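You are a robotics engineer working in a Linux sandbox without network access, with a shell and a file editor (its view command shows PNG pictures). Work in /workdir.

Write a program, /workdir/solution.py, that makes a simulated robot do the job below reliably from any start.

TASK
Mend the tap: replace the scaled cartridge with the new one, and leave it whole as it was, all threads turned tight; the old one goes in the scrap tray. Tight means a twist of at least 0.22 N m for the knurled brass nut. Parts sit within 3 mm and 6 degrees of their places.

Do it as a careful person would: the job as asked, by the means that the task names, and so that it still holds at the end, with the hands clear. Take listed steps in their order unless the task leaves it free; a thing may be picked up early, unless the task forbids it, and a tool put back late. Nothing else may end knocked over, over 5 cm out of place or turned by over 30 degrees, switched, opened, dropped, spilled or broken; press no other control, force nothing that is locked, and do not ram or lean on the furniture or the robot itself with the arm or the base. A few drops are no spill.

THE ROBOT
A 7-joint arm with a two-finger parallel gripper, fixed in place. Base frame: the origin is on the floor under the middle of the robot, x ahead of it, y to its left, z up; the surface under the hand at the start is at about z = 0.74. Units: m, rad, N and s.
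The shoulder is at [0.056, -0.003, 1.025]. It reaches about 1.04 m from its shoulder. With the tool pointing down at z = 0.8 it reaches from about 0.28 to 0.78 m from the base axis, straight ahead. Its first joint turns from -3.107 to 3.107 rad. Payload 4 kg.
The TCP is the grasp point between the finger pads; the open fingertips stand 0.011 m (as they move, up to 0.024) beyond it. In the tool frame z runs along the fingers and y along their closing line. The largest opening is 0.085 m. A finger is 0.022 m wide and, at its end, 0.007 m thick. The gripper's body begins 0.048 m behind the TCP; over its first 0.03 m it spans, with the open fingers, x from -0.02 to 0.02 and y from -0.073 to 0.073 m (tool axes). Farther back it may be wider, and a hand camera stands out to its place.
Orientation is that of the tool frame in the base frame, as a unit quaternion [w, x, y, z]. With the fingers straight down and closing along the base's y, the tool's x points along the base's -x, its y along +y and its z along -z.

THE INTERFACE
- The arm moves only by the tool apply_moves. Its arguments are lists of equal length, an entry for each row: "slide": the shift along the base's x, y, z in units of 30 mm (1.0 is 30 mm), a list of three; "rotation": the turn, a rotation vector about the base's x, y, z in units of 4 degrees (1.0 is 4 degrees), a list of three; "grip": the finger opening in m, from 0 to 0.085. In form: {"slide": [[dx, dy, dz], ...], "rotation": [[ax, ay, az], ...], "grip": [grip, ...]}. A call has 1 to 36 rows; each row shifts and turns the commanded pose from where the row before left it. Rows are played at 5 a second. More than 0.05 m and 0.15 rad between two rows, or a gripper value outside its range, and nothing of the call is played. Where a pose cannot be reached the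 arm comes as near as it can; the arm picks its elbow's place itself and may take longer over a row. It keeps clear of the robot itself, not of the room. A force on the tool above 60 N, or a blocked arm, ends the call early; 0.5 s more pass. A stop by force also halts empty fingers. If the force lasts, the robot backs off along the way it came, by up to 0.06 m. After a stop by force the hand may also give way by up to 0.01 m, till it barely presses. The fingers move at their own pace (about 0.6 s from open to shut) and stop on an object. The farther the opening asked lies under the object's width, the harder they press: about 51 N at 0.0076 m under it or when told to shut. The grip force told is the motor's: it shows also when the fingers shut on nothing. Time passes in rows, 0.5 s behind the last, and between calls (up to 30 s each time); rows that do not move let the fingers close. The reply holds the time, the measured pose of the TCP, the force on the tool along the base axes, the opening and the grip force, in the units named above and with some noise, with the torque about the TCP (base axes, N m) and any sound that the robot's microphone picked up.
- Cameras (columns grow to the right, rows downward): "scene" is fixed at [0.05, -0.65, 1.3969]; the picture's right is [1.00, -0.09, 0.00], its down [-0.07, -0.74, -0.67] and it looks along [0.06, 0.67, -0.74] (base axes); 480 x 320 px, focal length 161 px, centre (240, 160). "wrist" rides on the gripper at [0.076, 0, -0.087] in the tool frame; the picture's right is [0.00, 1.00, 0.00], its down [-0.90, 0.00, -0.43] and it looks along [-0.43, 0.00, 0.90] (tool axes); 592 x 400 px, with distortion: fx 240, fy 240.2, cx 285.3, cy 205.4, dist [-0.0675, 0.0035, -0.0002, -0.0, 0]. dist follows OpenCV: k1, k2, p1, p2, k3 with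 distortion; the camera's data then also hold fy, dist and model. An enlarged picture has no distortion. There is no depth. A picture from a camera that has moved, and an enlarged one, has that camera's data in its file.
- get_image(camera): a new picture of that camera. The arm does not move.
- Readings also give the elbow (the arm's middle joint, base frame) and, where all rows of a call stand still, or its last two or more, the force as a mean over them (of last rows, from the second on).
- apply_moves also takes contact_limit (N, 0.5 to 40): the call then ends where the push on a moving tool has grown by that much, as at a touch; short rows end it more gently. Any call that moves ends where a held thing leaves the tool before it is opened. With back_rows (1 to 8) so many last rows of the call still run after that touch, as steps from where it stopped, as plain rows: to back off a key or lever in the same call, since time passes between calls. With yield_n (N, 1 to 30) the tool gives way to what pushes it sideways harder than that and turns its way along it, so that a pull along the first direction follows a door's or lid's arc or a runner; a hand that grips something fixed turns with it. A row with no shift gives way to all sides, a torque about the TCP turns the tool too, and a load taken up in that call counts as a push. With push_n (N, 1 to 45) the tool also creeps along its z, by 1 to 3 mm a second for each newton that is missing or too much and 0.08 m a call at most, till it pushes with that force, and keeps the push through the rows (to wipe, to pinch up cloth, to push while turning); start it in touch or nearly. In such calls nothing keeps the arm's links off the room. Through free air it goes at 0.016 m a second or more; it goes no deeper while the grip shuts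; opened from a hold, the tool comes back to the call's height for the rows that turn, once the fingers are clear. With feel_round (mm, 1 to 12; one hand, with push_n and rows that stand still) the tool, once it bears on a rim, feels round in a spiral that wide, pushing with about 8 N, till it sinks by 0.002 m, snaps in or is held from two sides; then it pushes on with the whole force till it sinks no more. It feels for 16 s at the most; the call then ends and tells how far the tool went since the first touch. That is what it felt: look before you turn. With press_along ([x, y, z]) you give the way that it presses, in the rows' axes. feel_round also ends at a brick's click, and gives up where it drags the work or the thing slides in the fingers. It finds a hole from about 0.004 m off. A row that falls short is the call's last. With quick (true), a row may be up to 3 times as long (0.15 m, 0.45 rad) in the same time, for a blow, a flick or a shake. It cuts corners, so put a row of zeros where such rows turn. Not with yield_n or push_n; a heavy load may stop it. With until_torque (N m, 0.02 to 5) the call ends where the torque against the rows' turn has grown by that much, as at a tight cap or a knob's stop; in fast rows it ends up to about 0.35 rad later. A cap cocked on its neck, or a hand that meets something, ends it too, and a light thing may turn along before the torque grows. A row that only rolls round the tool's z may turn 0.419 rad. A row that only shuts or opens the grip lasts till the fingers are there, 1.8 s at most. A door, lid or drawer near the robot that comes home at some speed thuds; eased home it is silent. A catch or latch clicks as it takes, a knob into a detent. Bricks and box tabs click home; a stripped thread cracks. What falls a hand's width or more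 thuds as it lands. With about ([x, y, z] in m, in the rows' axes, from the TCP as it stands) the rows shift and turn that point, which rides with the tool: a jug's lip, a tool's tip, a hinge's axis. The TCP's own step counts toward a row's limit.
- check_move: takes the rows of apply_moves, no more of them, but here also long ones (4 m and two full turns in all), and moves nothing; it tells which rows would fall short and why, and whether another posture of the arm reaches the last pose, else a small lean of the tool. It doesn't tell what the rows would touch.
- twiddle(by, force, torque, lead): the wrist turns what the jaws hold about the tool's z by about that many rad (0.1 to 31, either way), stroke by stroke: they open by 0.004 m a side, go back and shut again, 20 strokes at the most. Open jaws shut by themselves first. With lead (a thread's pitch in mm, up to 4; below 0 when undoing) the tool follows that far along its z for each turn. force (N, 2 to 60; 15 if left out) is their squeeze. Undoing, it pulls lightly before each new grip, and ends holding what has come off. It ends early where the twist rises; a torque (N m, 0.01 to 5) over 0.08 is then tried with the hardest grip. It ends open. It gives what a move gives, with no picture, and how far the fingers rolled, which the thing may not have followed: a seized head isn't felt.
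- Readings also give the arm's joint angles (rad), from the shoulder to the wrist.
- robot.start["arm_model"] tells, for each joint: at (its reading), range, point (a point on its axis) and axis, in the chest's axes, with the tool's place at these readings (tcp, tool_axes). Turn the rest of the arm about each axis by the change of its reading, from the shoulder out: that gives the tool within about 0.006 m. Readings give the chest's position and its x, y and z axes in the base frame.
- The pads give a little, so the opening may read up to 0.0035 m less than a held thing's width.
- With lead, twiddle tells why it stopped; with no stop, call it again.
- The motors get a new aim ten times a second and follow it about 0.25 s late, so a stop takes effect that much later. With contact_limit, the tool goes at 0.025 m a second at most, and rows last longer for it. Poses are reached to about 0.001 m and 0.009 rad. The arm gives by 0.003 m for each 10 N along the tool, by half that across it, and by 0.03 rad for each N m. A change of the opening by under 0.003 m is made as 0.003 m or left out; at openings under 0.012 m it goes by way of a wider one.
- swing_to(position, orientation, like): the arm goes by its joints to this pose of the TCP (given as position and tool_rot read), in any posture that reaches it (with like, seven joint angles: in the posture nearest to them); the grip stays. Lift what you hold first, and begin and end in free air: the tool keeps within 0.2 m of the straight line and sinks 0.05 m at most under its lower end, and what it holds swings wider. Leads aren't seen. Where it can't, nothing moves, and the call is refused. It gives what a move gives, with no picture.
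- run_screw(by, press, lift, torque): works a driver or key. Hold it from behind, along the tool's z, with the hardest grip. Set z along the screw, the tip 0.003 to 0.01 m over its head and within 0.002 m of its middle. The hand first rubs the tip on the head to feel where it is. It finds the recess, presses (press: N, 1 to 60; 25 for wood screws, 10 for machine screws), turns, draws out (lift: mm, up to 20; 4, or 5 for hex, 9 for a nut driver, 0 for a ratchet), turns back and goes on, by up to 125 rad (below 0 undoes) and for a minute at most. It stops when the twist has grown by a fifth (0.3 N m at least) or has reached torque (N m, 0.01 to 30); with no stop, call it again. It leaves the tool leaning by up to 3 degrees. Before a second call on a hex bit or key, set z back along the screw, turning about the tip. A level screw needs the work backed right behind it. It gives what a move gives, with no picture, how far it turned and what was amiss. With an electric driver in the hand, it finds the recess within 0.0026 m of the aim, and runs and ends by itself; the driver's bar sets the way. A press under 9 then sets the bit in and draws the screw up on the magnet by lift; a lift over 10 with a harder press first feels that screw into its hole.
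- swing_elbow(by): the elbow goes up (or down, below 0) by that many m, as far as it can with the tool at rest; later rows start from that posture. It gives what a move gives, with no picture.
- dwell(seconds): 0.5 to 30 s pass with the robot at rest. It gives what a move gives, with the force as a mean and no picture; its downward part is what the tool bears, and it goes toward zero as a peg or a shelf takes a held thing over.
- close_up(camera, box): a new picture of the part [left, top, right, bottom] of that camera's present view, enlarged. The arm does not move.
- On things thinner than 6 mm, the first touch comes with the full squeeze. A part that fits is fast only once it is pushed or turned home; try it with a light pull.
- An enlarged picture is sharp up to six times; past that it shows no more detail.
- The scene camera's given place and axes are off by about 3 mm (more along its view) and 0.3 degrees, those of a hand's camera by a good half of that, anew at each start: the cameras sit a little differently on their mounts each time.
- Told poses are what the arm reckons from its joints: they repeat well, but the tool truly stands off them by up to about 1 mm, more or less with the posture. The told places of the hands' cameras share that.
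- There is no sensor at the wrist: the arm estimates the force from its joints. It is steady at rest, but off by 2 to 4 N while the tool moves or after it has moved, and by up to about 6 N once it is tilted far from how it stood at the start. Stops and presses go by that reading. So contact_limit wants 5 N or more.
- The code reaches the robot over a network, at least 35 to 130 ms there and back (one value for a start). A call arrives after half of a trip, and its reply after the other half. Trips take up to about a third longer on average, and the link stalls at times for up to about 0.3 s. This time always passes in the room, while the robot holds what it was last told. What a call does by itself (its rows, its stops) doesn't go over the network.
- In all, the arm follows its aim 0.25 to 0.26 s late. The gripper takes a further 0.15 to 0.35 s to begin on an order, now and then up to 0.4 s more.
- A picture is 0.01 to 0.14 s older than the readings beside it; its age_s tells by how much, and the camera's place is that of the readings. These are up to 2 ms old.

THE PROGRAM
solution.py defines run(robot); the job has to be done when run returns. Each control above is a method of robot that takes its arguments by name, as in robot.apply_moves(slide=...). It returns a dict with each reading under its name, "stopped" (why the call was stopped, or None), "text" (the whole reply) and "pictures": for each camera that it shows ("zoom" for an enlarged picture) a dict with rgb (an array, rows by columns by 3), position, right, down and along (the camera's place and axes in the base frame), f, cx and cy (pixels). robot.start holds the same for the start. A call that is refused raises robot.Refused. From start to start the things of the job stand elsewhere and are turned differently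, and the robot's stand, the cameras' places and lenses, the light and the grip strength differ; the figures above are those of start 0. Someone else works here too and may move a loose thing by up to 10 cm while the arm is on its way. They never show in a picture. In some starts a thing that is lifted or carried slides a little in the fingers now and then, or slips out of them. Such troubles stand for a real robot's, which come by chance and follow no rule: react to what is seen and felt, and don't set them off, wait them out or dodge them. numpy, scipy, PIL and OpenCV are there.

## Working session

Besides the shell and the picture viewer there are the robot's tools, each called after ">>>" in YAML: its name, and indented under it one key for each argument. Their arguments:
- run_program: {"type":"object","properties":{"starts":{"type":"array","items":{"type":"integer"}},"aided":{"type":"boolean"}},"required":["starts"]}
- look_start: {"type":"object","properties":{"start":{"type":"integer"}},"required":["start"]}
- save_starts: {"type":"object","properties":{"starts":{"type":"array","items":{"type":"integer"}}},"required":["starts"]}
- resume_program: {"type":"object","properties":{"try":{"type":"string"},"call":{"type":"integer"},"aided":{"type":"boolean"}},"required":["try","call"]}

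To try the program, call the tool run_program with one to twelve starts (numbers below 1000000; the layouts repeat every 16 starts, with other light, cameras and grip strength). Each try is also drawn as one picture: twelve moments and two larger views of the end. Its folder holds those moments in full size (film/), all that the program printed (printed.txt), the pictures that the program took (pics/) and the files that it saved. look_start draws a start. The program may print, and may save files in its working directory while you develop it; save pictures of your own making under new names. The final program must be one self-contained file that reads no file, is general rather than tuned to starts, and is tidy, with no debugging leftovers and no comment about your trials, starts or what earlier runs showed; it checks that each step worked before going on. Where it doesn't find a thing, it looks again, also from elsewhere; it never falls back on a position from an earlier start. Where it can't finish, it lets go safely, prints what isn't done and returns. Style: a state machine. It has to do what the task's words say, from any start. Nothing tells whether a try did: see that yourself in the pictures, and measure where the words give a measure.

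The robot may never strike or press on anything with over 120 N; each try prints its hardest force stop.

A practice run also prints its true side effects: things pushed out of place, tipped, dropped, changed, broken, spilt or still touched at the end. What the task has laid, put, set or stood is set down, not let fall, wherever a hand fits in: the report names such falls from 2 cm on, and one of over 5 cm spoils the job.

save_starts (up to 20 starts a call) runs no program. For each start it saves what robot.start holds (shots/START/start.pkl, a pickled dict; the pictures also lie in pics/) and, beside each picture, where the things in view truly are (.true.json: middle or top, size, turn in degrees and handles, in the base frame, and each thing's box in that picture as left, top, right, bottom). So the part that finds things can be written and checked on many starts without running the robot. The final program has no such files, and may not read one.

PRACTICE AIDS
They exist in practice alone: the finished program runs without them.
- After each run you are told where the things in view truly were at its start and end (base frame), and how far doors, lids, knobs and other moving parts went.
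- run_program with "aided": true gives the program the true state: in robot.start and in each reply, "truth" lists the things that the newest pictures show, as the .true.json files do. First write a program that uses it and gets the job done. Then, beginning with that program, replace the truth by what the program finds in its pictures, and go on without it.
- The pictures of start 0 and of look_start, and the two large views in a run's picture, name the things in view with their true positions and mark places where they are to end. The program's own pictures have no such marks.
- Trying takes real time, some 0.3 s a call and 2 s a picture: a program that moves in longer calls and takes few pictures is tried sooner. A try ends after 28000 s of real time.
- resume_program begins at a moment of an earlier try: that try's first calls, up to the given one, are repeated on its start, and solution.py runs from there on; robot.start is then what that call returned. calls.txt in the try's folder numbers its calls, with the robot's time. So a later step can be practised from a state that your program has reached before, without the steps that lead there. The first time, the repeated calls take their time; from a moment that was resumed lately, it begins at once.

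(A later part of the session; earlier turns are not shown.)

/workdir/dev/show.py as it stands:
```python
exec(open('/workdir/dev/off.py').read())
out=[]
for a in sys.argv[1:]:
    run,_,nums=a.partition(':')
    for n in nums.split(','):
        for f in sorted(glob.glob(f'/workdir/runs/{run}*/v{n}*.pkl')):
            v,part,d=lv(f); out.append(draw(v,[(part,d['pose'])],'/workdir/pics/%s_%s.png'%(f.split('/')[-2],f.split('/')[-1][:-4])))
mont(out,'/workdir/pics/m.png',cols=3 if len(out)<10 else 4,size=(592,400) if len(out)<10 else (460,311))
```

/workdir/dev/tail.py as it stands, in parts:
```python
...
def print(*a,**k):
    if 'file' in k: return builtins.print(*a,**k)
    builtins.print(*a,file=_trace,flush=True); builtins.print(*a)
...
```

>>> run_program:
  starts: [112,113,114,115,116,117,118,119,120,121,122,123]

```text
start 112: the program ran to its end; ended at 800 s after 365 calls; force stops 0; side effects: none; picture: runs/043_start112/film.png
truly, at the start (base frame, m): new cartridge middle [0.323, -0.442, 0.779], turned 59.0 degrees; chrome dome middle [0.453, -0.452, 0.848], turned -135.0 degrees; tap lever middle [0.429, -0.429, 0.886], turned -135.0 degrees; scrap tray top [0.264, -0.582, 0.744], turned -135.0 degrees
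truly, at the end (base frame, m): new cartridge middle [0.454, -0.454, 0.847], turned -135.0 degrees; red limit ring middle [0.453, -0.453, 0.863], turned -121.0 degrees; knurled brass nut middle [0.453, -0.452, 0.841], turned -144.0 degrees; chrome dome middle [0.453, -0.452, 0.848], turned -127.0 degrees; tap lever middle [0.429, -0.429, 0.886], turned -136.0 degrees; scaled cartridge middle [0.266, -0.583, 0.783], turned -161.0 degrees; scrap tray top [0.264, -0.582, 0.744], turned -135.0 degrees; scrap tray middle [0.264, -0.582, 0.755], turned -135.0 degrees
    v03_fallen_new near [ 329. -444.  765.] (325.4 -443.0 740.5) y0.0 t0.1 0.71 
dome, park: the part has slipped out of the fingers
    v07_fallen_dome near [ 589. -172.  765.] (607.7 -178.1 739.3) y-111.2 t0.4 0.62 
END 800s 365 calls; steps left 0

start 113: the program ran to its end; ended at 901 s after 389 calls; force stops 0; side effects: none; picture: runs/043_start113/film.png
truly, at the start (base frame, m): new cartridge middle [0.668, -0.373, 0.779], turned 155.0 degrees; chrome dome middle [0.559, -0.488, 0.848], turned -135.0 degrees; tap lever middle [0.535, -0.464, 0.886], turned -135.0 degrees; scrap tray top [0.37, -0.617, 0.744], turned -135.0 degrees
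truly, at the end (base frame, m): new cartridge middle [0.56, -0.489, 0.847], turned -135.0 degrees; red limit ring middle [0.559, -0.488, 0.863], turned -135.0 degrees; knurled brass nut middle [0.559, -0.488, 0.841], turned 27.0 degrees; chrome dome middle [0.559, -0.488, 0.848], turned -135.0 degrees; tap lever middle [0.535, -0.464, 0.886], turned -136.0 degrees; scaled cartridge middle [0.371, -0.619, 0.783], turned -153.0 degrees; scrap tray middle [0.37, -0.617, 0.755], turned -135.0 degrees
    v03_fallen_new near [ 665. -377.  765.] (667.4 -371.5 739.8) y51.5 t0.5 0.54 
    grasp True w 35.0 gap 34.8 twist 142 lean -10 roll 0 pinch [ 0.  0. 21.]
    set down #166 (485.9 -207.9 740.0) y94.0 t0.0 r 0.47 twist -15 lean -10 roll 0
    release 
    v14_fallen_new near [ 486. -211.  765.] (485.3 -212.3 739.8) y-0.0 t0.3 0.63 
feel nut [0.0013, -0.0004, -0.0096]
END 901s 389 calls; steps left 0

start 114: the program ran to its end; ended at 846 s after 384 calls; force stops 0; side effects: none; picture: runs/043_start114/film.png
truly, at the start (base frame, m): new cartridge middle [0.564, -0.567, 0.779], turned 133.0 degrees; chrome dome middle [0.453, -0.523, 0.848], turned -135.0 degrees; tap lever middle [0.429, -0.5, 0.886], turned -135.0 degrees; scrap tray top [0.264, -0.653, 0.744], turned -135.0 degrees
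truly, at the end (base frame, m): new cartridge middle [0.454, -0.525, 0.847], turned -136.0 degrees; red limit ring middle [0.453, -0.523, 0.863], turned -134.0 degrees; knurled brass nut middle [0.453, -0.523, 0.841], turned 27.0 degrees; chrome dome middle [0.453, -0.523, 0.848], turned -136.0 degrees; tap lever middle [0.429, -0.5, 0.886], turned -135.0 degrees; scaled cartridge middle [0.263, -0.656, 0.783], turned -163.0 degrees; scrap tray top [0.264, -0.653, 0.744], turned -135.0 degrees; scrap tray middle [0.264, -0.653, 0.755], turned -135.0 degrees
    v03_fallen_new near [ 562. -564.  765.] (565.3 -566.7 740.5) y-103.0 t0.4 0.70 
    grasp True w 35.0 gap 37.5 twist -13 lean 15 roll -0 pinch [ 0. -0. 20.]
    set down #171 (444.7 -243.8 740.0) y-137.3 t0.0 r 0.46 twist -30 lean 15 roll -0
    release 
    v14_fallen_new near [ 447. -244.  765.] (448.8 -243.4 740.2) y0.0 t0.3 0.64 
END 846s 384 calls; steps left 0

start 115: the program ran to its end; ended at 922 s after 384 calls; force stops 0; side effects: none; picture: runs/043_start115/film.png
truly, at the start (base frame, m): new cartridge middle [0.554, -0.393, 0.779], turned -83.0 degrees; chrome dome middle [0.382, -0.452, 0.848], turned -135.0 degrees; tap lever middle [0.358, -0.429, 0.886], turned -135.0 degrees; scrap tray top [0.193, -0.582, 0.744], turned -135.0 degrees
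truly, at the end (base frame, m): new cartridge middle [0.383, -0.454, 0.847], turned -136.0 degrees; red limit ring middle [0.382, -0.453, 0.863], turned -134.0 degrees; knurled brass nut middle [0.382, -0.452, 0.841], turned 33.0 degrees; chrome dome middle [0.382, -0.452, 0.848], turned -136.0 degrees; tap lever middle [0.358, -0.429, 0.886], turned -134.0 degrees; scaled cartridge middle [0.194, -0.581, 0.783], turned -167.0 degrees; scrap tray top [0.193, -0.582, 0.744], turned -135.0 degrees; scrap tray middle [0.193, -0.582, 0.755], turned -135.0 degrees
    v03_fallen_new near [ 549. -394.  765.] (552.8 -393.3 740.6) y-154.3 t0.7 0.47 
nut, lift_off: the part has slipped out of the fingers
    v09_fallen_nut near [ 382. -453.  871.] (381.7 -452.2 836.6) y-102.4 t2.0 0.60 
    v12_fallen_nut near [ 382. -452.  846.] (381.8 -452.4 836.6) y135.1 t0.9 0.65 
END 922s 384 calls; steps left 0

start 116: the program ran to its end; ended at 885 s after 419 calls; force stops 0; side effects: none; picture: runs/043_start116/film.png
truly, at the start (base frame, m): new cartridge middle [0.331, -0.215, 0.779], turned 34.0 degrees; chrome dome middle [0.382, -0.453, 0.848], turned -135.0 degrees; tap lever middle [0.358, -0.429, 0.886], turned -135.0 degrees; scrap tray top [0.193, -0.582, 0.744], turned -135.0 degrees; scrap tray middle [0.193, -0.582, 0.755], turned -135.0 degrees
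truly, at the end (base frame, m): new cartridge middle [0.383, -0.454, 0.847], turned -136.0 degrees; red limit ring middle [0.383, -0.453, 0.863], turned 60.0 degrees; knurled brass nut middle [0.382, -0.453, 0.842], turned 43.0 degrees; chrome dome middle [0.382, -0.453, 0.848], turned -133.0 degrees; tap lever middle [0.359, -0.429, 0.886], turned -136.0 degrees; scaled cartridge middle [0.195, -0.583, 0.783], turned -167.0 degrees; scrap tray top [0.193, -0.582, 0.744], turned -135.0 degrees; scrap tray middle [0.193, -0.582, 0.755], turned -135.0 degrees
    v03_fallen_new near [ 333. -221.  765.] (332.3 -216.2 741.1) y51.5 t0.3 0.65 
feel nut [-0.0004, -0.0007, -0.0096]
limit ring, fit: the part has slipped out of the fingers
    v19_fallen_limit near [ 277. -428.  765.] (269.1 -457.8 740.9) y-165.5 t2.7 0.84 
dome, pick: it is no longer where it was
    v30_fallen_dome near [ 502. -457.  777.] (498.4 -459.4 740.3) y-154.3 t2.9 0.53 
END 885s 419 calls; steps left 0

start 117: the program ran to its end; ended at 841 s after 393 calls; force stops 0; side effects: none; picture: runs/043_start117/film.png
truly, at the start (base frame, m): new cartridge middle [0.646, -0.32, 0.779], turned -77.0 degrees; chrome dome middle [0.453, -0.452, 0.848], turned -135.0 degrees; tap lever middle [0.429, -0.429, 0.886], turned -135.0 degrees; scrap tray top [0.264, -0.582, 0.744], turned -135.0 degrees
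truly, at the end (base frame, m): new cartridge middle [0.454, -0.454, 0.847], turned -135.0 degrees; red limit ring middle [0.453, -0.453, 0.863], turned -135.0 degrees; knurled brass nut middle [0.453, -0.452, 0.842], turned 39.0 degrees; chrome dome middle [0.453, -0.452, 0.848], turned -134.0 degrees; tap lever middle [0.43, -0.43, 0.886], turned -135.0 degrees; scaled cartridge middle [0.262, -0.584, 0.783], turned -161.0 degrees; scrap tray top [0.264, -0.582, 0.744], turned -135.0 degrees; scrap tray middle [0.264, -0.582, 0.755], turned -135.0 degrees
truly, parts that move: plumbing tool box lid turns from 0 (shut) to 105 (open) degrees: -0 at the start, -0 to -0 on the way, -0 at the end
    v03_fallen_new near [ 641. -321.  765.] (643.7 -320.5 739.7) y0.0 t0.4 0.68 
feel nut [0.0003, -0.0017, -0.0096]
lever, pick: it is no longer where it was
    v28_fallen_lever near [ 485. -274.  754.] (484.8 -273.4 743.2) y147.1 t4.5 0.43 
END 841s 393 calls; steps left 0

start 118: the program ran to its end; ended at 793 s after 361 calls; force stops 0; side effects: none; picture: runs/043_start118/film.png
truly, at the start (base frame, m): new cartridge middle [0.532, -0.097, 0.779], turned -54.0 degrees; chrome dome middle [0.453, -0.382, 0.848], turned -135.0 degrees; tap lever middle [0.429, -0.358, 0.886], turned -135.0 degrees; scrap tray top [0.264, -0.511, 0.744], turned -135.0 degrees
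truly, at the end (base frame, m): new cartridge middle [0.454, -0.383, 0.847], turned -135.0 degrees; red limit ring middle [0.453, -0.383, 0.863], turned -135.0 degrees; knurled brass nut middle [0.453, -0.382, 0.841], turned 33.0 degrees; chrome dome middle [0.453, -0.382, 0.848], turned -135.0 degrees; tap lever middle [0.429, -0.358, 0.886], turned -136.0 degrees; scaled cartridge middle [0.264, -0.512, 0.783], turned -158.0 degrees; scrap tray top [0.264, -0.511, 0.744], turned -135.0 degrees; scrap tray middle [0.264, -0.511, 0.755], turned -135.0 degrees
truly, parts that move: plumbing tool box lid turns from 0 (shut) to 105 (open) degrees: -0 at the start, -0 to -0 on the way, -0 at the end
    v03_fallen_new near [ 530. -100.  765.] (530.0 -97.9 740.6) y-51.5 t0.5 0.65 
feel nut [0.0011, 0.0007, -0.0098]
feel lever [0.0001, 0.0006, -0.0104]
END 793s 361 calls; steps left 0

start 119: the program ran to its end; ended at 777 s after 357 calls; force stops 0; side effects: none; picture: runs/043_start119/film.png
truly, at the start (base frame, m): new cartridge middle [0.297, -0.328, 0.779], turned -179.0 degrees; chrome dome middle [0.417, -0.417, 0.848], turned -135.0 degrees; tap lever middle [0.394, -0.394, 0.886], turned -135.0 degrees; scrap tray top [0.228, -0.547, 0.744], turned -135.0 degrees
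truly, at the end (base frame, m): new cartridge middle [0.419, -0.419, 0.847], turned -136.0 degrees; red limit ring middle [0.417, -0.417, 0.863], turned -135.0 degrees; knurled brass nut middle [0.417, -0.417, 0.841], turned -136.0 degrees; chrome dome middle [0.417, -0.417, 0.848], turned -136.0 degrees; tap lever middle [0.394, -0.393, 0.886], turned -136.0 degrees; scaled cartridge middle [0.229, -0.548, 0.783], turned -163.0 degrees; scrap tray top [0.228, -0.547, 0.744], turned -135.0 degrees; scrap tray middle [0.228, -0.547, 0.755], turned -135.0 degrees
    v03_fallen_new near [ 294. -332.  765.] (296.8 -326.9 741.1) y0.0 t0.1 0.61 
feel nut [0.0011, 0.0002, -0.0098]
END 777s 357 calls; steps left 0

start 120: the program ran to its end; ended at 837 s after 364 calls; force stops 0; side effects: none; picture: runs/043_start120/film.png
truly, at the start (base frame, m): new cartridge middle [0.591, -0.34, 0.779], turned -17.0 degrees; chrome dome middle [0.453, -0.523, 0.848], turned -135.0 degrees; tap lever middle [0.429, -0.5, 0.886], turned -135.0 degrees; scrap tray top [0.264, -0.653, 0.744], turned -135.0 degrees
truly, at the end (base frame, m): new cartridge middle [0.454, -0.525, 0.847], turned -135.0 degrees; red limit ring middle [0.453, -0.524, 0.863], turned -133.0 degrees; knurled brass nut middle [0.453, -0.523, 0.841], turned 33.0 degrees; chrome dome middle [0.453, -0.523, 0.848], turned -136.0 degrees; tap lever middle [0.43, -0.5, 0.886], turned -135.0 degrees; scaled cartridge middle [0.264, -0.653, 0.783], turned -163.0 degrees; scrap tray top [0.264, -0.653, 0.744], turned -135.0 degrees; scrap tray middle [0.264, -0.653, 0.755], turned -135.0 degrees
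    v03_fallen_new near [ 588. -346.  765.] (590.2 -341.4 739.9) y0.0 t0.3 0.68 
feel nut [0.0014, 0.001, -0.0095]
END 837s 364 calls; steps left 0

start 121: the program ran to its end; ended at 956 s after 416 calls; force stops 0; side effects: none; picture: runs/043_start121/film.png
truly, at the start (base frame, m): new cartridge middle [0.48, -0.657, 0.779], turned 173.0 degrees; chrome dome middle [0.453, -0.523, 0.848], turned -135.0 degrees; tap lever middle [0.429, -0.5, 0.886], turned -135.0 degrees; scrap tray top [0.264, -0.653, 0.744], turned -135.0 degrees
truly, at the end (base frame, m): new cartridge middle [0.454, -0.525, 0.847], turned -134.0 degrees; red limit ring middle [0.452, -0.524, 0.863], turned -133.0 degrees; knurled brass nut middle [0.453, -0.523, 0.841], turned -5.0 degrees; chrome dome middle [0.453, -0.523, 0.848], turned -136.0 degrees; tap lever middle [0.429, -0.5, 0.886], turned -134.0 degrees; scaled cartridge middle [0.264, -0.653, 0.783], turned -162.0 degrees; scrap tray top [0.264, -0.653, 0.744], turned -135.0 degrees; scrap tray middle [0.264, -0.653, 0.755], turned -135.0 degrees
    v03_fallen_new near [ 478. -652.  765.] (480.8 -655.8 739.4) y0.0 t0.5 0.66 
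    grasp True w 35.0 gap 34.7 twist -22 lean 20 roll -0 pinch [-1. -0. 20.]
    set down #170 (381.0 -371.1 740.0) y-123.8 t0.0 r 0.49 twist -75 lean 20 roll -0
    release 
    v14_fallen_new near [ 380. -370.  765.] (379.1 -369.9 739.9) y0.0 t0.3 0.65 
nut, pick: it is no longer where it was
    v22_fallen_nut near [ 574. -307.  765.] (535.1 -346.3 739.2) y154.2 t0.6 0.74 
END 956s 416 calls; steps left 0

start 122: the program ran to its end; ended at 816 s after 353 calls; force stops 0; side effects: none; picture: runs/043_start122/film.png
truly, at the start (base frame, m): new cartridge middle [0.445, -0.29, 0.779], turned 60.0 degrees; chrome dome middle [0.523, -0.452, 0.848], turned -135.0 degrees; tap lever middle [0.5, -0.429, 0.886], turned -135.0 degrees; scrap tray top [0.335, -0.582, 0.744], turned -135.0 degrees
truly, at the end (base frame, m): new cartridge middle [0.525, -0.454, 0.847], turned -136.0 degrees; red limit ring middle [0.523, -0.452, 0.863], turned -136.0 degrees; knurled brass nut middle [0.523, -0.452, 0.841], turned 26.0 degrees; chrome dome middle [0.523, -0.452, 0.848], turned -139.0 degrees; tap lever middle [0.5, -0.429, 0.886], turned -135.0 degrees; scaled cartridge middle [0.336, -0.581, 0.783], turned -155.0 degrees; scrap tray top [0.335, -0.582, 0.744], turned -135.0 degrees; scrap tray middle [0.335, -0.582, 0.755], turned -135.0 degrees
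    v03_fallen_new near [ 450. -295.  765.] (446.9 -290.7 740.8) y0.0 t0.1 0.66 
feel nut [-0.002, 0.0001, -0.0097]
feel dome [-0.0011, 0.0003, -0.0103]
feel dome [-0.0011, 0.0009, -0.0073]
END 816s 353 calls; steps left 0

start 123: the program ran to its end; ended at 790 s after 358 calls; force stops 0; side effects: none; picture: runs/043_start123/film.png
truly, at the start (base frame, m): new cartridge middle [0.349, -0.294, 0.779], turned -104.0 degrees; chrome dome middle [0.488, -0.346, 0.848], turned -135.0 degrees; tap lever middle [0.464, -0.323, 0.886], turned -135.0 degrees; scrap tray top [0.299, -0.476, 0.744], turned -135.0 degrees; scrap tray middle [0.299, -0.476, 0.755], turned -135.0 degrees
truly, at the end (base frame, m): new cartridge middle [0.49, -0.348, 0.847], turned -135.0 degrees; red limit ring middle [0.489, -0.346, 0.863], turned -137.0 degrees; knurled brass nut middle [0.488, -0.346, 0.841], turned 33.0 degrees; chrome dome middle [0.488, -0.346, 0.848], turned -134.0 degrees; tap lever middle [0.465, -0.323, 0.886], turned -136.0 degrees; scaled cartridge middle [0.3, -0.477, 0.783], turned -153.0 degrees; scrap tray top [0.299, -0.476, 0.744], turned -135.0 degrees; scrap tray middle [0.299, -0.476, 0.755], turned -135.0 degrees
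truly, parts that move: plumbing tool box lid turns from 0 (shut) to 105 (open) degrees: -0 at the start, -0 to -0 on the way, -0 at the end
    v03_fallen_new near [ 352. -293.  765.] (348.4 -292.5 739.6) y0.0 t0.1 0.52 
feel lever [-0.0004, -0.0004, -0.0104]
END 790s 358 calls; steps left 0
```

```bash
cd /workdir && sed -n 8,32p runs/043_start112/trace.txt | cut -c1-150; grep -n "limit" runs/043_start112/trace.txt | tail -8 | cut -c1-150; echo ======; sed -n '/^grip_fitted nut/,/^grip_fitted old/p' runs/043_start115/trace.txt | cut -c1-150; echo =====; sed -n '/^locate limit/,$p' runs/043_start116/trace.txt | cut -c1-150; echo ====;  sed -n '/^locate lever/,$p' runs/043_start117/trace.txt | cut -c1-150
```

```text
grip_fitted lever #40 73s
     #50 heard: pop Fz -1.3
park lever #51 91s
    set down #52 (541.2 -284.6 740.0) y149.4 t0.0 r 0.56 twist -0 lean 42 roll -0
grip_fitted dome #59 106s
     #67 heard: pop Fz 2.1
park dome #68 123s
    set down #69 (589.2 -172.6 740.0) y166.0 t0.0 r 0.56 twist 0 lean 42 roll -0
     #72 stopped in row 2: the held thing left the tool; the commanded pose is now the measured one Fz 1.5
dome, park: the part has slipped out of the fingers
recover dome #72 130s
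locate dome #76 142s
    v07_fallen_dome near [ 589. -172.  765.] (607.7 -178.1 739.3) y-111.2 t0.4 0.62 
    v08_stand_dome (607.4 -177.9 739.9) y165.9 t0.0 0.96 
grip_fitted limit ring #89 159s
    v09_held_limit (452.7 -453.0 898.3) y135.1 t0.4 d -0.3 0.1 -0.3 0.75 
park limit ring #98 173s
    set down #99 (381.2 -284.6 740.0) y142.7 t0.0 r 0.43 twist 0 lean 0 roll -0
    v10_held_limit (381.2 -284.7 774.9) y142.5 t0.2 d 0.0 -0.0 -0.2 0.80 
grip_fitted nut #108 190s
unscrew nut #114 199s
     #118 stopped: the twist at the wrist rose to the torque asked for Fz 0.0
    tap (453.2 -452.5 740.0) y135.1 t0.0
    v11_held_nut (453.3 -452.6 899.8) y135.0 t0.2 d -0.4 0.1 0.7 0.74 
park nut #123 336s
26:    v10_held_limit (381.2 -284.7 774.9) y142.5 t0.2 d 0.0 -0.0 -0.2 0.80 
55:locate limit ring #252 634s
56:    v19_stand_limit (381.6 -285.4 740.1) y142.4 t0.0 0.90 
57:pick limit ring #256 640s
58:    v20_held_limit (381.0 -285.4 760.0) y142.5 t0.1 d -0.2 0.1 -0.1 0.79 
59:fit limit ring #265 651s
60:    v21_held_limit (453.6 -453.6 897.1) y135.3 t0.1 d -0.0 -0.0 0.0 0.73 
61:press_home limit ring #276 669s
======
grip_fitted nut #95 165s
unscrew nut #101 173s
     #105 stopped: the twist at the wrist rose to the torque asked for Fz -0.2
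    tap (382.2 -452.6 740.0) y135.1 t0.0
     #108 stopped in row 5: the held thing left the tool; the commanded pose is now the measured one Fz -0.9
nut, lift_off: the part has slipped out of the fingers
recover nut #108 327s
locate nut #112 334s
    v09_fallen_nut near [ 382. -453.  871.] (381.7 -452.2 836.6) y-102.4 t2.0 0.60 
    v12_fallen_nut near [ 382. -452.  846.] (381.8 -452.4 836.6) y135.1 t0.9 0.65 
grip_fitted nut #131 357s
unscrew nut #136 371s
     #137 stopped: it turns too hard, or the strokes slip, at about 1.22 N m Fz -1.9
    tap (382.2 -452.6 740.0) y135.1 t0.0
    v13_held_nut (382.7 -452.7 905.1) y135.1 t0.2 d -0.3 -0.5 0.8 0.65 
park nut #142 392s
    set down #143 (357.9 -268.4 740.0) y132.9 t0.0 r 0.40 twist 0 lean 0 roll 0
    v14_held_nut (359.1 -268.2 775.8) y133.1 t0.2 d -0.1 0.0 0.2 0.75 
grip_fitted old cartridge #152 408s
=====
locate limit ring #245 637s
    v15_stand_limit (194.5 -411.2 740.1) y117.8 t0.0 0.78 
pick limit ring #249 642s
    v16_held_limit (197.7 -410.2 760.2) y117.8 t0.3 d 0.4 -0.2 -0.2 0.78 
fit limit ring #258 654s
     #260 heard: thud Fz -0.4
     #260 stopped in row 4: the held thing left the tool; the commanded pose is now the measured one Fz -0.4
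limit ring, fit: the part has slipped out of the fingers
recover limit ring #260 658s
locate limit ring #264 663s
    v19_fallen_limit near [ 277. -428.  765.] (269.1 -457.8 740.9) y-165.5 t2.7 0.84 
    v20_stand_limit (269.4 -457.5 740.1) y125.1 t0.0 0.85 
pick limit ring #277 680s
    v21_held_limit (269.7 -457.2 760.3) y125.2 t0.2 d 0.1 -0.2 -0.1 0.78 
fit limit ring #286 694s
    v22_held_limit (384.3 -451.4 897.9) y-119.2 t0.1 d 0.1 -0.0 -0.1 0.75 
press_home limit ring #300 716s
locate dome #306 724s
    v23_stand_dome (553.4 -426.5 739.9) y148.4 t0.0 0.92 
pick dome #310 729s
dome, pick: it is no longer where it was
recover dome #314 734s
locate dome #318 742s
    v24_stand_dome (529.6 -450.5 740.0) y148.4 t0.0 0.11 
    v27_fallen_dome near [ 553. -426.  765.] (502.2 -456.6 757.7) y-0.0 t2.2 0.36 
    v30_fallen_dome near [ 502. -457.  777.] (498.4 -459.4 740.3) y-154.3 t2.9 0.53 
    v31_stand_dome (496.7 -460.0 739.9) y148.4 t0.0 1.00 
pick dome #344 776s
    v32_held_dome (499.8 -457.9 759.0) y148.4 t0.2 d 0.2 -0.3 -0.1 0.64 
fit dome #353 788s
    v33_held_dome (384.5 -451.0 899.0) y134.8 t0.2 d 0.4 -0.1 -0.7 0.81 
press_home dome #367 811s
     #378 heard: snap Fz 31.2
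     #379 stopped in row 5: the held thing left the tool; the commanded pose is now the measured one Fz 3.2
locate lever #381 831s
    v34_stand_lever (519.8 -313.6 740.0) y146.7 t0.0 0.69 
pick lever #385 836s
    v35_held_lever (520.7 -312.6 759.7) y146.5 t0.1 d -0.2 -0.2 -0.0 0.67 
fit lever #394 848s
    v36_held_lever (383.4 -450.9 900.3) y134.7 t0.2 d 0.0 -0.0 -0.1 0.69 
press_home lever #403 862s
     #415 heard: snap Fz 35.5
withdraw  #417 882s
END 885s 419 calls; steps left 0
====
locate lever #314 730s
    v21_stand_lever (540.1 -283.7 740.0) y148.9 t0.0 0.65 
pick lever #318 735s
lever, pick: it is no longer where it was
recover lever #322 740s
locate lever #326 748s
    v22_stand_lever (517.7 -283.6 740.0) y155.4 t0.0 0.15 
    v25_fallen_lever near [ 540. -284.  765.] (485.1 -273.5 742.8) y147.8 t2.5 0.37 
    v28_fallen_lever near [ 485. -274.  754.] (484.8 -273.4 743.2) y147.1 t4.5 0.43 
    v29_stand_lever (483.6 -274.3 740.0) y147.5 t0.0 0.76 
pick lever #352 785s
    v30_held_lever (485.1 -274.3 761.5) y149.8 t1.6 d 2.3 0.4 -1.1 0.70 
fit lever #361 797s
    v31_held_lever (452.9 -451.4 902.0) y134.3 t0.3 d 0.0 -0.1 -0.0 0.70 
press_home lever #375 815s
     #389 heard: snap Fz 41.3
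     #390 heard: pop Fz 0.4
     #391 heard: snap Fz -0.1
withdraw  #391 837s
END 841s 393 calls; steps left 0
```

```bash
cd /workdir && grep -H "_stand_\|_held_\|_fallen_" runs/04[23]*/trace.txt | python3 -c "
import sys,re,collections,numpy as np
d=collections.defaultdict(list)
for l in sys.stdin:
    m=re.search(r'v\d+_(\w+?)_(\w+) ',l); s=float(l.split()[-1]); d[m.groups()].append(s)
for k in sorted(d): v=np.sort(d[k]); print(k,len(v),v[:6],np.median(v))
"; grep -h "_held_" runs/04[23]*/trace.txt | awk '{ if ($8*$8+$9*$9+$10*$10>5) print}'; grep -H "out of reach" runs/043*/trace.txt | wc -l; grep -h "heard: pop" runs/043*/trace.txt | awk '{print $1}' | tr '\n' ' '
```

```text
('fallen', 'dome') 3 [0.36 0.53 0.62] 0.53
('fallen', 'lever') 2 [0.37 0.43] 0.4
('fallen', 'limit') 1 [0.84] 0.84
('fallen', 'new') 24 [0.46 0.47 0.52 0.54 0.59 0.61] 0.65
('fallen', 'nut') 4 [0.6  0.65 0.74 0.75] 0.6950000000000001
('held', 'dome') 40 [0.64 0.74 0.78 0.78 0.79 0.79] 0.84
('held', 'lever') 40 [0.53 0.57 0.62 0.62 0.62 0.62] 0.685
('held', 'limit') 81 [0.71 0.72 0.73 0.74 0.74 0.74] 0.77
('held', 'new') 40 [0.66 0.7  0.71 0.71 0.72 0.73] 0.76
('held', 'nut') 80 [0.6  0.64 0.65 0.65 0.65 0.67] 0.725
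('stand', 'dome') 23 [0.11 0.52 0.56 0.56 0.58 0.85] 0.94
('stand', 'lever') 22 [0.15 0.54 0.56 0.57 0.57 0.58] 0.645
('stand', 'limit') 21 [0.74 0.77 0.77 0.78 0.79 0.8 ] 0.85
('stand', 'new') 44 [0.64 0.65 0.69 0.72 0.73 0.73] 0.84
('stand', 'nut') 22 [0.   0.71 0.73 0.74 0.74 0.76] 0.825
    v07_held_nut (523.2 -453.1 902.9) y135.0 t0.8 d -0.1 -0.3 -4.1 0.72 
    v07_held_nut (416.9 -487.6 902.1) y135.3 t0.9 d -0.5 0.3 -4.5 0.75 
    v07_held_nut (416.5 -488.7 899.9) y135.4 t0.4 d 1.1 -1.1 -3.5 0.72 
    v15_held_new (454.1 -452.1 847.3) y-44.9 t0.4 d -0.1 0.3 3.5 0.70 
    v30_held_lever (485.1 -274.3 761.5) y149.8 t1.6 d 2.3 0.4 -1.1 0.70 
    v11_held_new (452.9 -383.3 847.4) y-45.2 t0.9 d 0.3 0.1 3.2 0.78 
    v07_held_nut (417.2 -417.1 900.7) y135.5 t0.6 d 0.4 -0.1 -4.5 0.75 
    v07_held_nut (453.4 -523.8 895.9) y135.1 t1.0 d 0.4 0.3 5.9 0.64 
25
#50 #67 #52 #67 #56 #70 #50 #64 #55 #70 #51 #67 #390 #51 #66 #55 #69 #51 #65 #361 #57 #72 #52 #67 #52 #67 
```

```bash
cd /workdir && for r in runs/04[123]_*; do echo -n "$(basename $r) "; sed -n '/^press_home lever/,$p' $r/trace.txt | grep heard | awk '{printf "%s %s  ", $3, $5}'; echo; done | sort -k3 -n | tail -12; awk '$1>=387 && $1<=392' runs/043_start117/log.txt | cut -c1-150; for r in $(grep -l "#361 heard: pop" runs/043*/trace.txt); do awk '$1>=358 && $1<=363' $(dirname $r)/log.txt | cut -c1-150; done; grep -h "_stand_dome" runs/04[23]*/trace.txt | awk '$NF<0.7'; grep -l "_stand_dome.* 0\.5. $" runs/04[23]*/trace.txt
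```

```text
043_start121 snap 34.0  
042_start105 snap 34.4  
043_start116 snap 35.5  
043_start118 snap 36.3  
042_start110 snap 36.5  
042_start111 snap 37.6  
041_start98 snap 38.4  
041_start96 snap 41.3  
043_start117 snap 41.3  pop 0.4  snap -0.1  
041_start102 snap 41.4  
042_start109 snap 41.7  pop 1.3  snap -0.8  
041_start97 snap 42.8  pop 2.4  snap 1.6  
387 apply_moves  d 0.0 0.0 -3.0 p 453.4 -452.5 918.7 F -6.4 7.6 34.4 M 0.39 0.22 -0.12 g 0.0 46N j3 0.18
388 apply_moves  d 0.0 0.0 -3.0 p 453.4 -452.5 918.7 F -7.2 8.6 38.7 M 0.44 0.26 -0.12 g 0.0 46N j3 0.18
389 apply_moves  d 0.0 0.0 -3.0 p 453.0 -452.2 917.8 F -8.6 10.2 41.3 M 0.45 0.3 -0.11 g 0.0 46N j3 0.18 heard: snap
390 apply_moves  d 0.0 0.0 28.6 p 453.0 -452.3 917.9 F 0.2 0.0 0.4 M 0.04 -0.05 -0.09 g 0.0 42N j3 0.18 heard: pop
391 apply_moves  d 0.0 0.0 10.9 p 453.1 -451.8 928.6 F 0.3 -1.2 -0.1 M 0.19 -0.12 -0.05 g 0.0 42N j3 0.18 heard: snap
392 apply_moves  d 0.0 0.0 0.0 p 453.1 -451.8 928.6 F 0.2 -1.2 -0.1 M 0.19 -0.14 -0.05 g 85.3 0N j3 0.18
358 apply_moves  d 0.0 0.0 -3.0 p 453.4 -523.9 918.6 F -6.1 4.4 22.1 M 0.56 -0.09 -0.01 g 0.0 47N j3 0.17
359 apply_moves  d 0.0 0.0 -3.0 p 453.4 -523.9 918.5 F -6.7 5.5 25.6 M 0.58 -0.02 0.0 g 0.0 46N j3 0.17
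360 apply_moves  d 0.0 0.0 -3.0 p 453.3 -524.0 917.5 F -7.3 4.8 28.3 M 0.87 0.02 -0.08 g 0.0 47N j3 0.17 heard: snap
361 apply_moves  d 0.0 0.0 22.6 p 453.5 -524.2 917.6 F -1.3 -3.3 -0.6 M 0.51 -0.24 -0.09 g 0.0 46N j3 0.17 heard: pop
362 apply_moves  d 0.0 0.0 11.2 p 453.3 -524.6 928.7 F -0.5 -1.5 -0.8 M 0.15 -0.06 0.01 g 0.0 46N j3 0.17 heard: snap
363 apply_moves  d 0.0 0.0 0.0 p 453.3 -524.6 928.7 F -0.7 -1.6 -0.8 M 0.17 -0.09 0.01 g 85.1 0N j3 0.17
    v24_stand_dome (267.8 -499.1 739.9) y120.8 t0.0 0.56 
    v24_stand_dome (373.0 -448.1 739.9) y124.6 t0.0 0.56 
    v24_stand_dome (269.0 -499.1 739.9) y121.0 t0.0 0.52 
    v24_stand_dome (529.6 -450.5 740.0) y148.4 t0.0 0.11 
    v29_stand_dome (272.1 -499.1 739.9) y120.9 t0.0 0.58 
runs/042_start105/trace.txt
runs/043_start113/trace.txt
runs/043_start114/trace.txt
runs/043_start121/trace.txt
```

```bash
cd /workdir && python3 dev/show.py 042_start105:24 043_start113:24 043_start114:24 043_start121:29 043_start117:28 043_start116:32; grep -A2 "v24_stand_dome" runs/042_start105/trace.txt runs/043_start11[34]/trace.txt -h
```

```text
    v24_stand_dome (267.8 -499.1 739.9) y120.8 t0.0 0.56 
pick dome #312 743s
    v25_held_dome (267.1 -499.5 759.8) y120.8 t0.2 d 0.7 -0.3 -0.7 0.89 
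--
    v24_stand_dome (373.0 -448.1 739.9) y124.6 t0.0 0.56 
pick dome #318 790s
    v25_held_dome (373.1 -447.9 759.4) y124.6 t0.2 d 1.3 -0.7 -0.1 0.84 
--
    v24_stand_dome (269.0 -499.1 739.9) y121.0 t0.0 0.52 
pick dome #310 737s
    v25_held_dome (268.5 -498.7 759.1) y121.1 t0.1 d -0.7 -0.5 0.3 0.81 
```

View /workdir/pics/m.png

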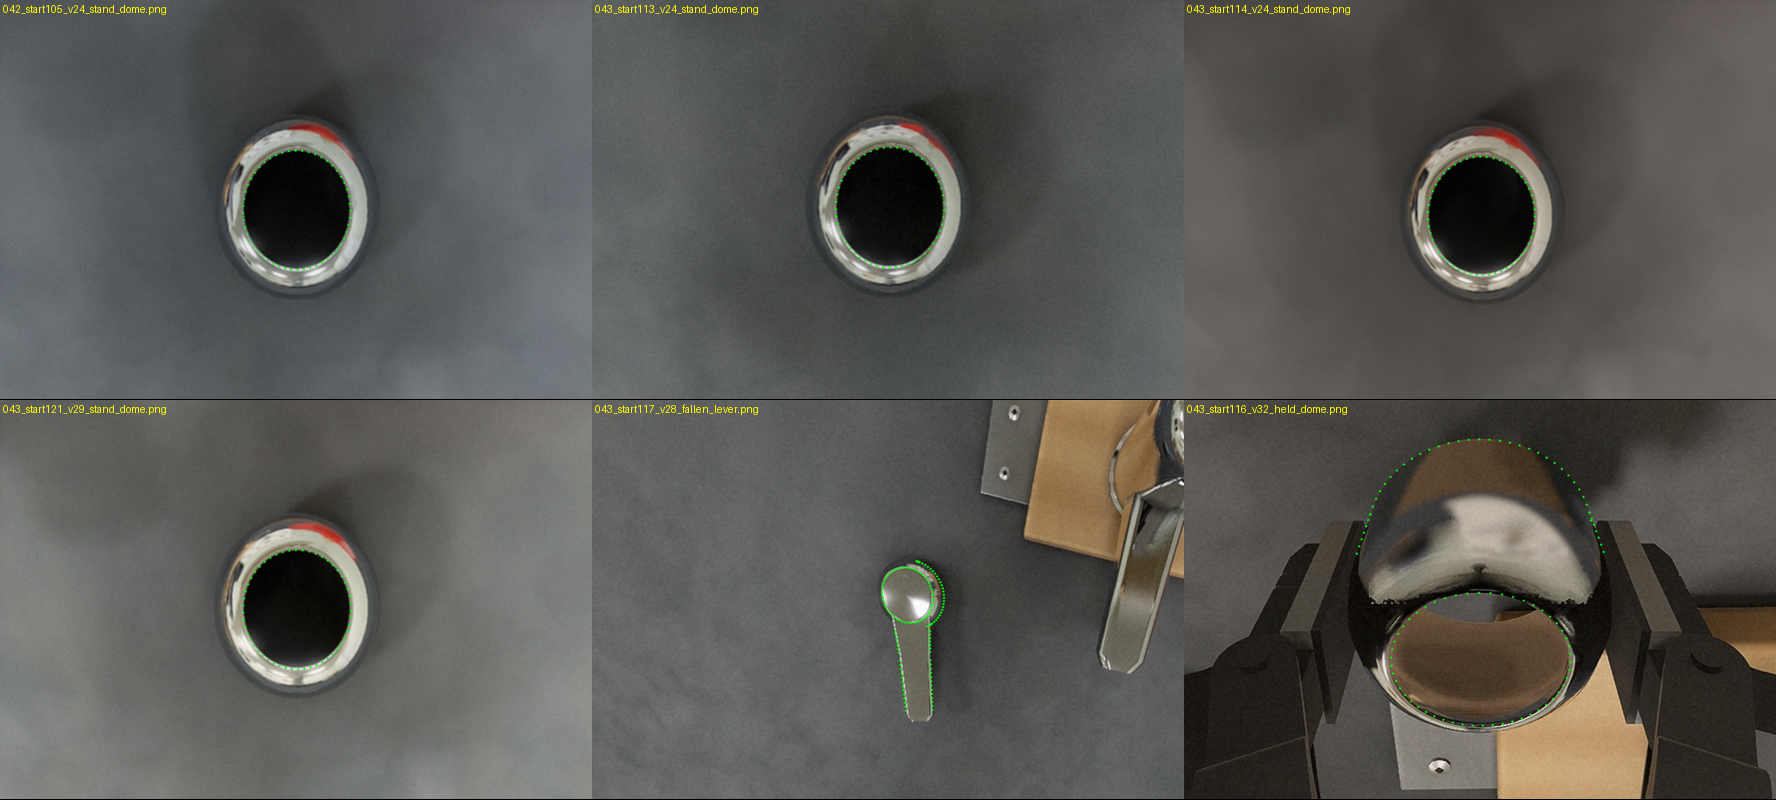

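```bash
cd /workdir && grep -h "held_limit\|stand_limit" runs/0[0-3]*_start0/trace.txt runs/0[0-3]*_start0/printed.txt 2>/dev/null | grep "T(" | head -12; ls runs | grep "_start0$" | tr '\n' ' '; awk '$1>=84 && $1<=97' runs/043_start112/log.txt | cut -c1-170; awk '$1>=265 && $1<=283' runs/043_start112/log.txt | cut -c1-170; python3 dev/show.py 043_start112:09,20,21 043_start117:05,16,17
```

```text
    v04_held_limit (452.9 -453.9 899.3) y135.0 t0.2 d 1.1 0.2 -0.2 0.77 T(452 -453 899) y-225 t0
    v53_held_limit (452.5 -452.5 898.3) y135.0 t0.3 d 0.8 -0.1 -0.2 0.76 T(452 -452 898) y-225 t0
    v54_held_limit (283.7 -331.8 774.8) y128.2 t0.1 d -0.0 0.3 -0.3 0.79 T(284 -331 774) y-232 t0
    v70_stand_limit (281.7 -330.1 740.1) y0.0 t0.0 0.81 T(282 -329 740) y-232 t0
    v71_held_limit (282.2 -330.2 760.5) y-0.0 t0.1 d 0.3 -0.1 -0.2 0.81 T(282 -330 760) y-232 t0
    v72_held_limit (453.0 -453.8 897.7) y6.8 t0.3 d 0.2 0.1 -0.0 0.75 T(453 -453 897) y-225 t0
    v06_held_limit (451.9 -453.5 899.4) y135.2 t0.1 d 0.0 0.0 0.0 0.00 T(452 -453 899) y-225 t0
    v07_held_limit (451.3 -452.7 898.6) y135.7 t26.7 d -0.9 -0.1 0.7 0.34 T(452 -453 899) y-225 t0
    v08_held_limit (221.8 -412.3 776.1) y116.0 t0.5 d 0.8 -0.2 -0.1 0.77 T(222 -411 776) y-244 t0
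    v19_stand_limit (221.5 -411.6 740.1) y0.0 t0.0 0.78 T(222 -410 740) y-244 t0
    v20_held_limit (221.0 -412.1 760.1) y-0.0 t0.8 d -0.2 -0.2 0.7 0.81 T(221 -411 760) y-244 t0
    v21_held_limit (452.5 -453.2 899.5) y19.3 t1.0 d 0.6 -0.0 -0.6 0.74 T(452 -452 898) y-224 t1
003_start0 004_start0 005_start0 006_start0 007_start0 008_start0 009_start0 010_start0 014_start0 015_start0 016_start0 017_start0 029_start0 030_start0 033_start0 034_start0 035_start0 036_start0 84 apply_moves  d -24.8 -76.1 0.0 p 492.4 -225.3 989.5 F 0.4 -0.8 0.4 M 0.21 0.21 0.04 g 80.0 0N j3 0.11
85 dwell {'seconds': 0.6} d 0.0 0.0 0.0 p 492.5 -224.9 989.7 F 0.4 -0.7 0.4 M 0.2 0.21 0.02 g 80.0 0N j3 0.11
87 apply_moves  d 43.5 70.2 0.0 p 536.4 -155.3 990.0 F -0.1 -0.5 1.2 M 0.04 -0.08 0.11 g 80.0 0N j3 0.09
88 dwell {'seconds': 0.6} d 0.0 0.0 0.0 p 536.2 -154.9 989.8 F 0.0 -0.3 1.3 M 0.06 -0.03 0.17 g 80.0 0N j3 0.09
90 apply_moves  d 0.0 0.0 0.0 p 536.2 -154.9 989.8 F 0.0 -0.3 1.4 M 0.06 -0.03 0.18 g 54.0 0N j3 0.09
91 apply_moves  d -83.3 -297.7 -66.0 p 452.3 -452.9 923.8 F 0.7 -0.6 2.3 M 0.05 0.19 0.15 g 54.0 0N j3 0.25
92 apply_moves {'contact_limit': 12} d 0.0 -0.0 -40.1 p 452.6 -453.1 883.6 F 0.3 0.7 1.0 M -0.07 -0.01 0.17 g 54.0 0N j3 0.24
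93 apply_moves  d 0.0 0.0 0.0 p 452.7 -453.0 883.8 F 0.3 0.8 1.0 M -0.08 0.02 0.16 g 28.0 51N j3 0.24
94 apply_moves  d 0.0 0.0 4.0 p 452.5 -452.9 888.1 F 0.2 0.7 -0.2 M -0.12 -0.02 0.06 g 28.0 51N j3 0.24
95 apply_moves  d 0.0 0.0 4.0 p 452.6 -452.9 891.8 F -0.1 0.4 0.4 M -0.01 0.02 -0.02 g 28.0 51N j3 0.24
96 apply_moves  d 0.0 0.0 32.1 p 452.5 -452.9 924.0 F -0.4 0.5 0.3 M -0.06 -0.05 0.1 g 28.0 51N j3 0.25
97 dwell {'seconds': 0.6} d 0.0 0.0 0.0 p 452.7 -453.0 923.7 F -0.4 0.6 0.2 M -0.07 -0.03 0.09 g 28.0 51N j3 0.25
266 apply_moves  d 0.0 0.0 137.8 p 381.5 -286.4 922.1 F 1.6 0.0 0.1 M -0.07 0.23 0.05 g 26.8 51N j3 0.12
267 apply_moves  d 72.4 -167.8 0.0 p 453.9 -454.6 922.0 F 0.6 -0.5 2.3 M -0.12 0.07 0.16 g 26.8 51N j3 0.16
268 dwell {'seconds': 0.6} d 0.0 0.0 0.0 p 453.8 -454.1 922.3 F 0.3 0.0 1.9 M -0.15 0.01 0.17 g 26.8 51N j3 0.17
270 apply_moves  d 0.0 -0.0 -8.2 p 453.6 -454.2 913.6 F 0.3 0.2 1.2 M -0.06 0.02 0.17 g 26.8 51N j3 0.16
271 dwell {'seconds': 0.6} d 0.0 0.0 0.0 p 453.8 -454.4 914.1 F 0.3 0.2 1.2 M -0.06 0.01 0.18 g 26.8 51N j3 0.16
272 apply_moves  d 0.2 1.1 0.0 p 454.3 -453.1 913.9 F 0.2 1.1 1.0 M -0.15 0.03 0.13 g 26.8 51N j3 0.16
273 dwell {'seconds': 0.6} d 0.0 0.0 0.0 p 454.2 -453.2 913.9 F 0.3 1.2 1.1 M -0.16 0.06 0.12 g 26.8 52N j3 0.16
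274 apply_moves {'contact_limit': 6} d 0.0 0.0 -41.0 p 454.4 -453.2 883.2 F 1.4 0.9 0.8 M -0.13 0.12 0.02 g 26.8 51N j3 0.16 stopped in row 19: the force on the tool chan
275 apply_moves  d 0.2 -1.1 0.0 p 453.8 -454.3 883.3 F 1.5 1.6 0.5 M -0.22 0.18 0.02 g 26.8 51N j3 0.16
276 apply_moves  d 0.0 0.0 0.0 p 453.8 -454.2 883.4 F 1.2 1.0 0.2 M -0.09 0.13 0.03 g 54.8 0N j3 0.16
277 apply_moves {'contact_limit': 12} d 0.0 0.0 20.7 p 454.6 -454.0 904.6 F 1.2 0.9 1.2 M -0.1 0.22 0.07 g 54.8 0N j3 0.16
278 apply_moves  d -1.2 0.7 0.0 p 452.9 -453.2 903.9 F 1.5 -0.8 2.1 M 0.13 0.27 0.11 g 54.8 0N j3 0.17
279 apply_moves  d 0.0 0.0 0.0 p 453.0 -453.1 904.0 F 1.3 -0.6 2.1 M 0.11 0.24 0.11 g 19.6 0N j3 0.17
280 apply_moves {'contact_limit': 6} d 0.0 0.0 -18.0 p 453.0 -453.3 891.6 F 1.1 -0.3 2.4 M 0.09 0.23 0.06 g 19.6 0N j3 0.16 stopped in row 9: the force on the tool change
281 apply_moves  d 0.0 0.0 12.3 p 453.2 -453.1 904.6 F 1.2 0.4 0.6 M -0.1 0.17 0.06 g 19.6 0N j3 0.17
282 apply_moves  d 0.0 0.0 20.1 p 452.9 -453.2 924.0 F 1.9 0.7 1.1 M -0.16 0.31 0.03 g 19.6 0N j3 0.17
283 apply_moves  d 0.0 0.0 0.0 p 453.2 -453.0 923.9 F 2.0 0.7 1.0 M -0.15 0.32 0.03 g 80.4 0N j3 0.17
```

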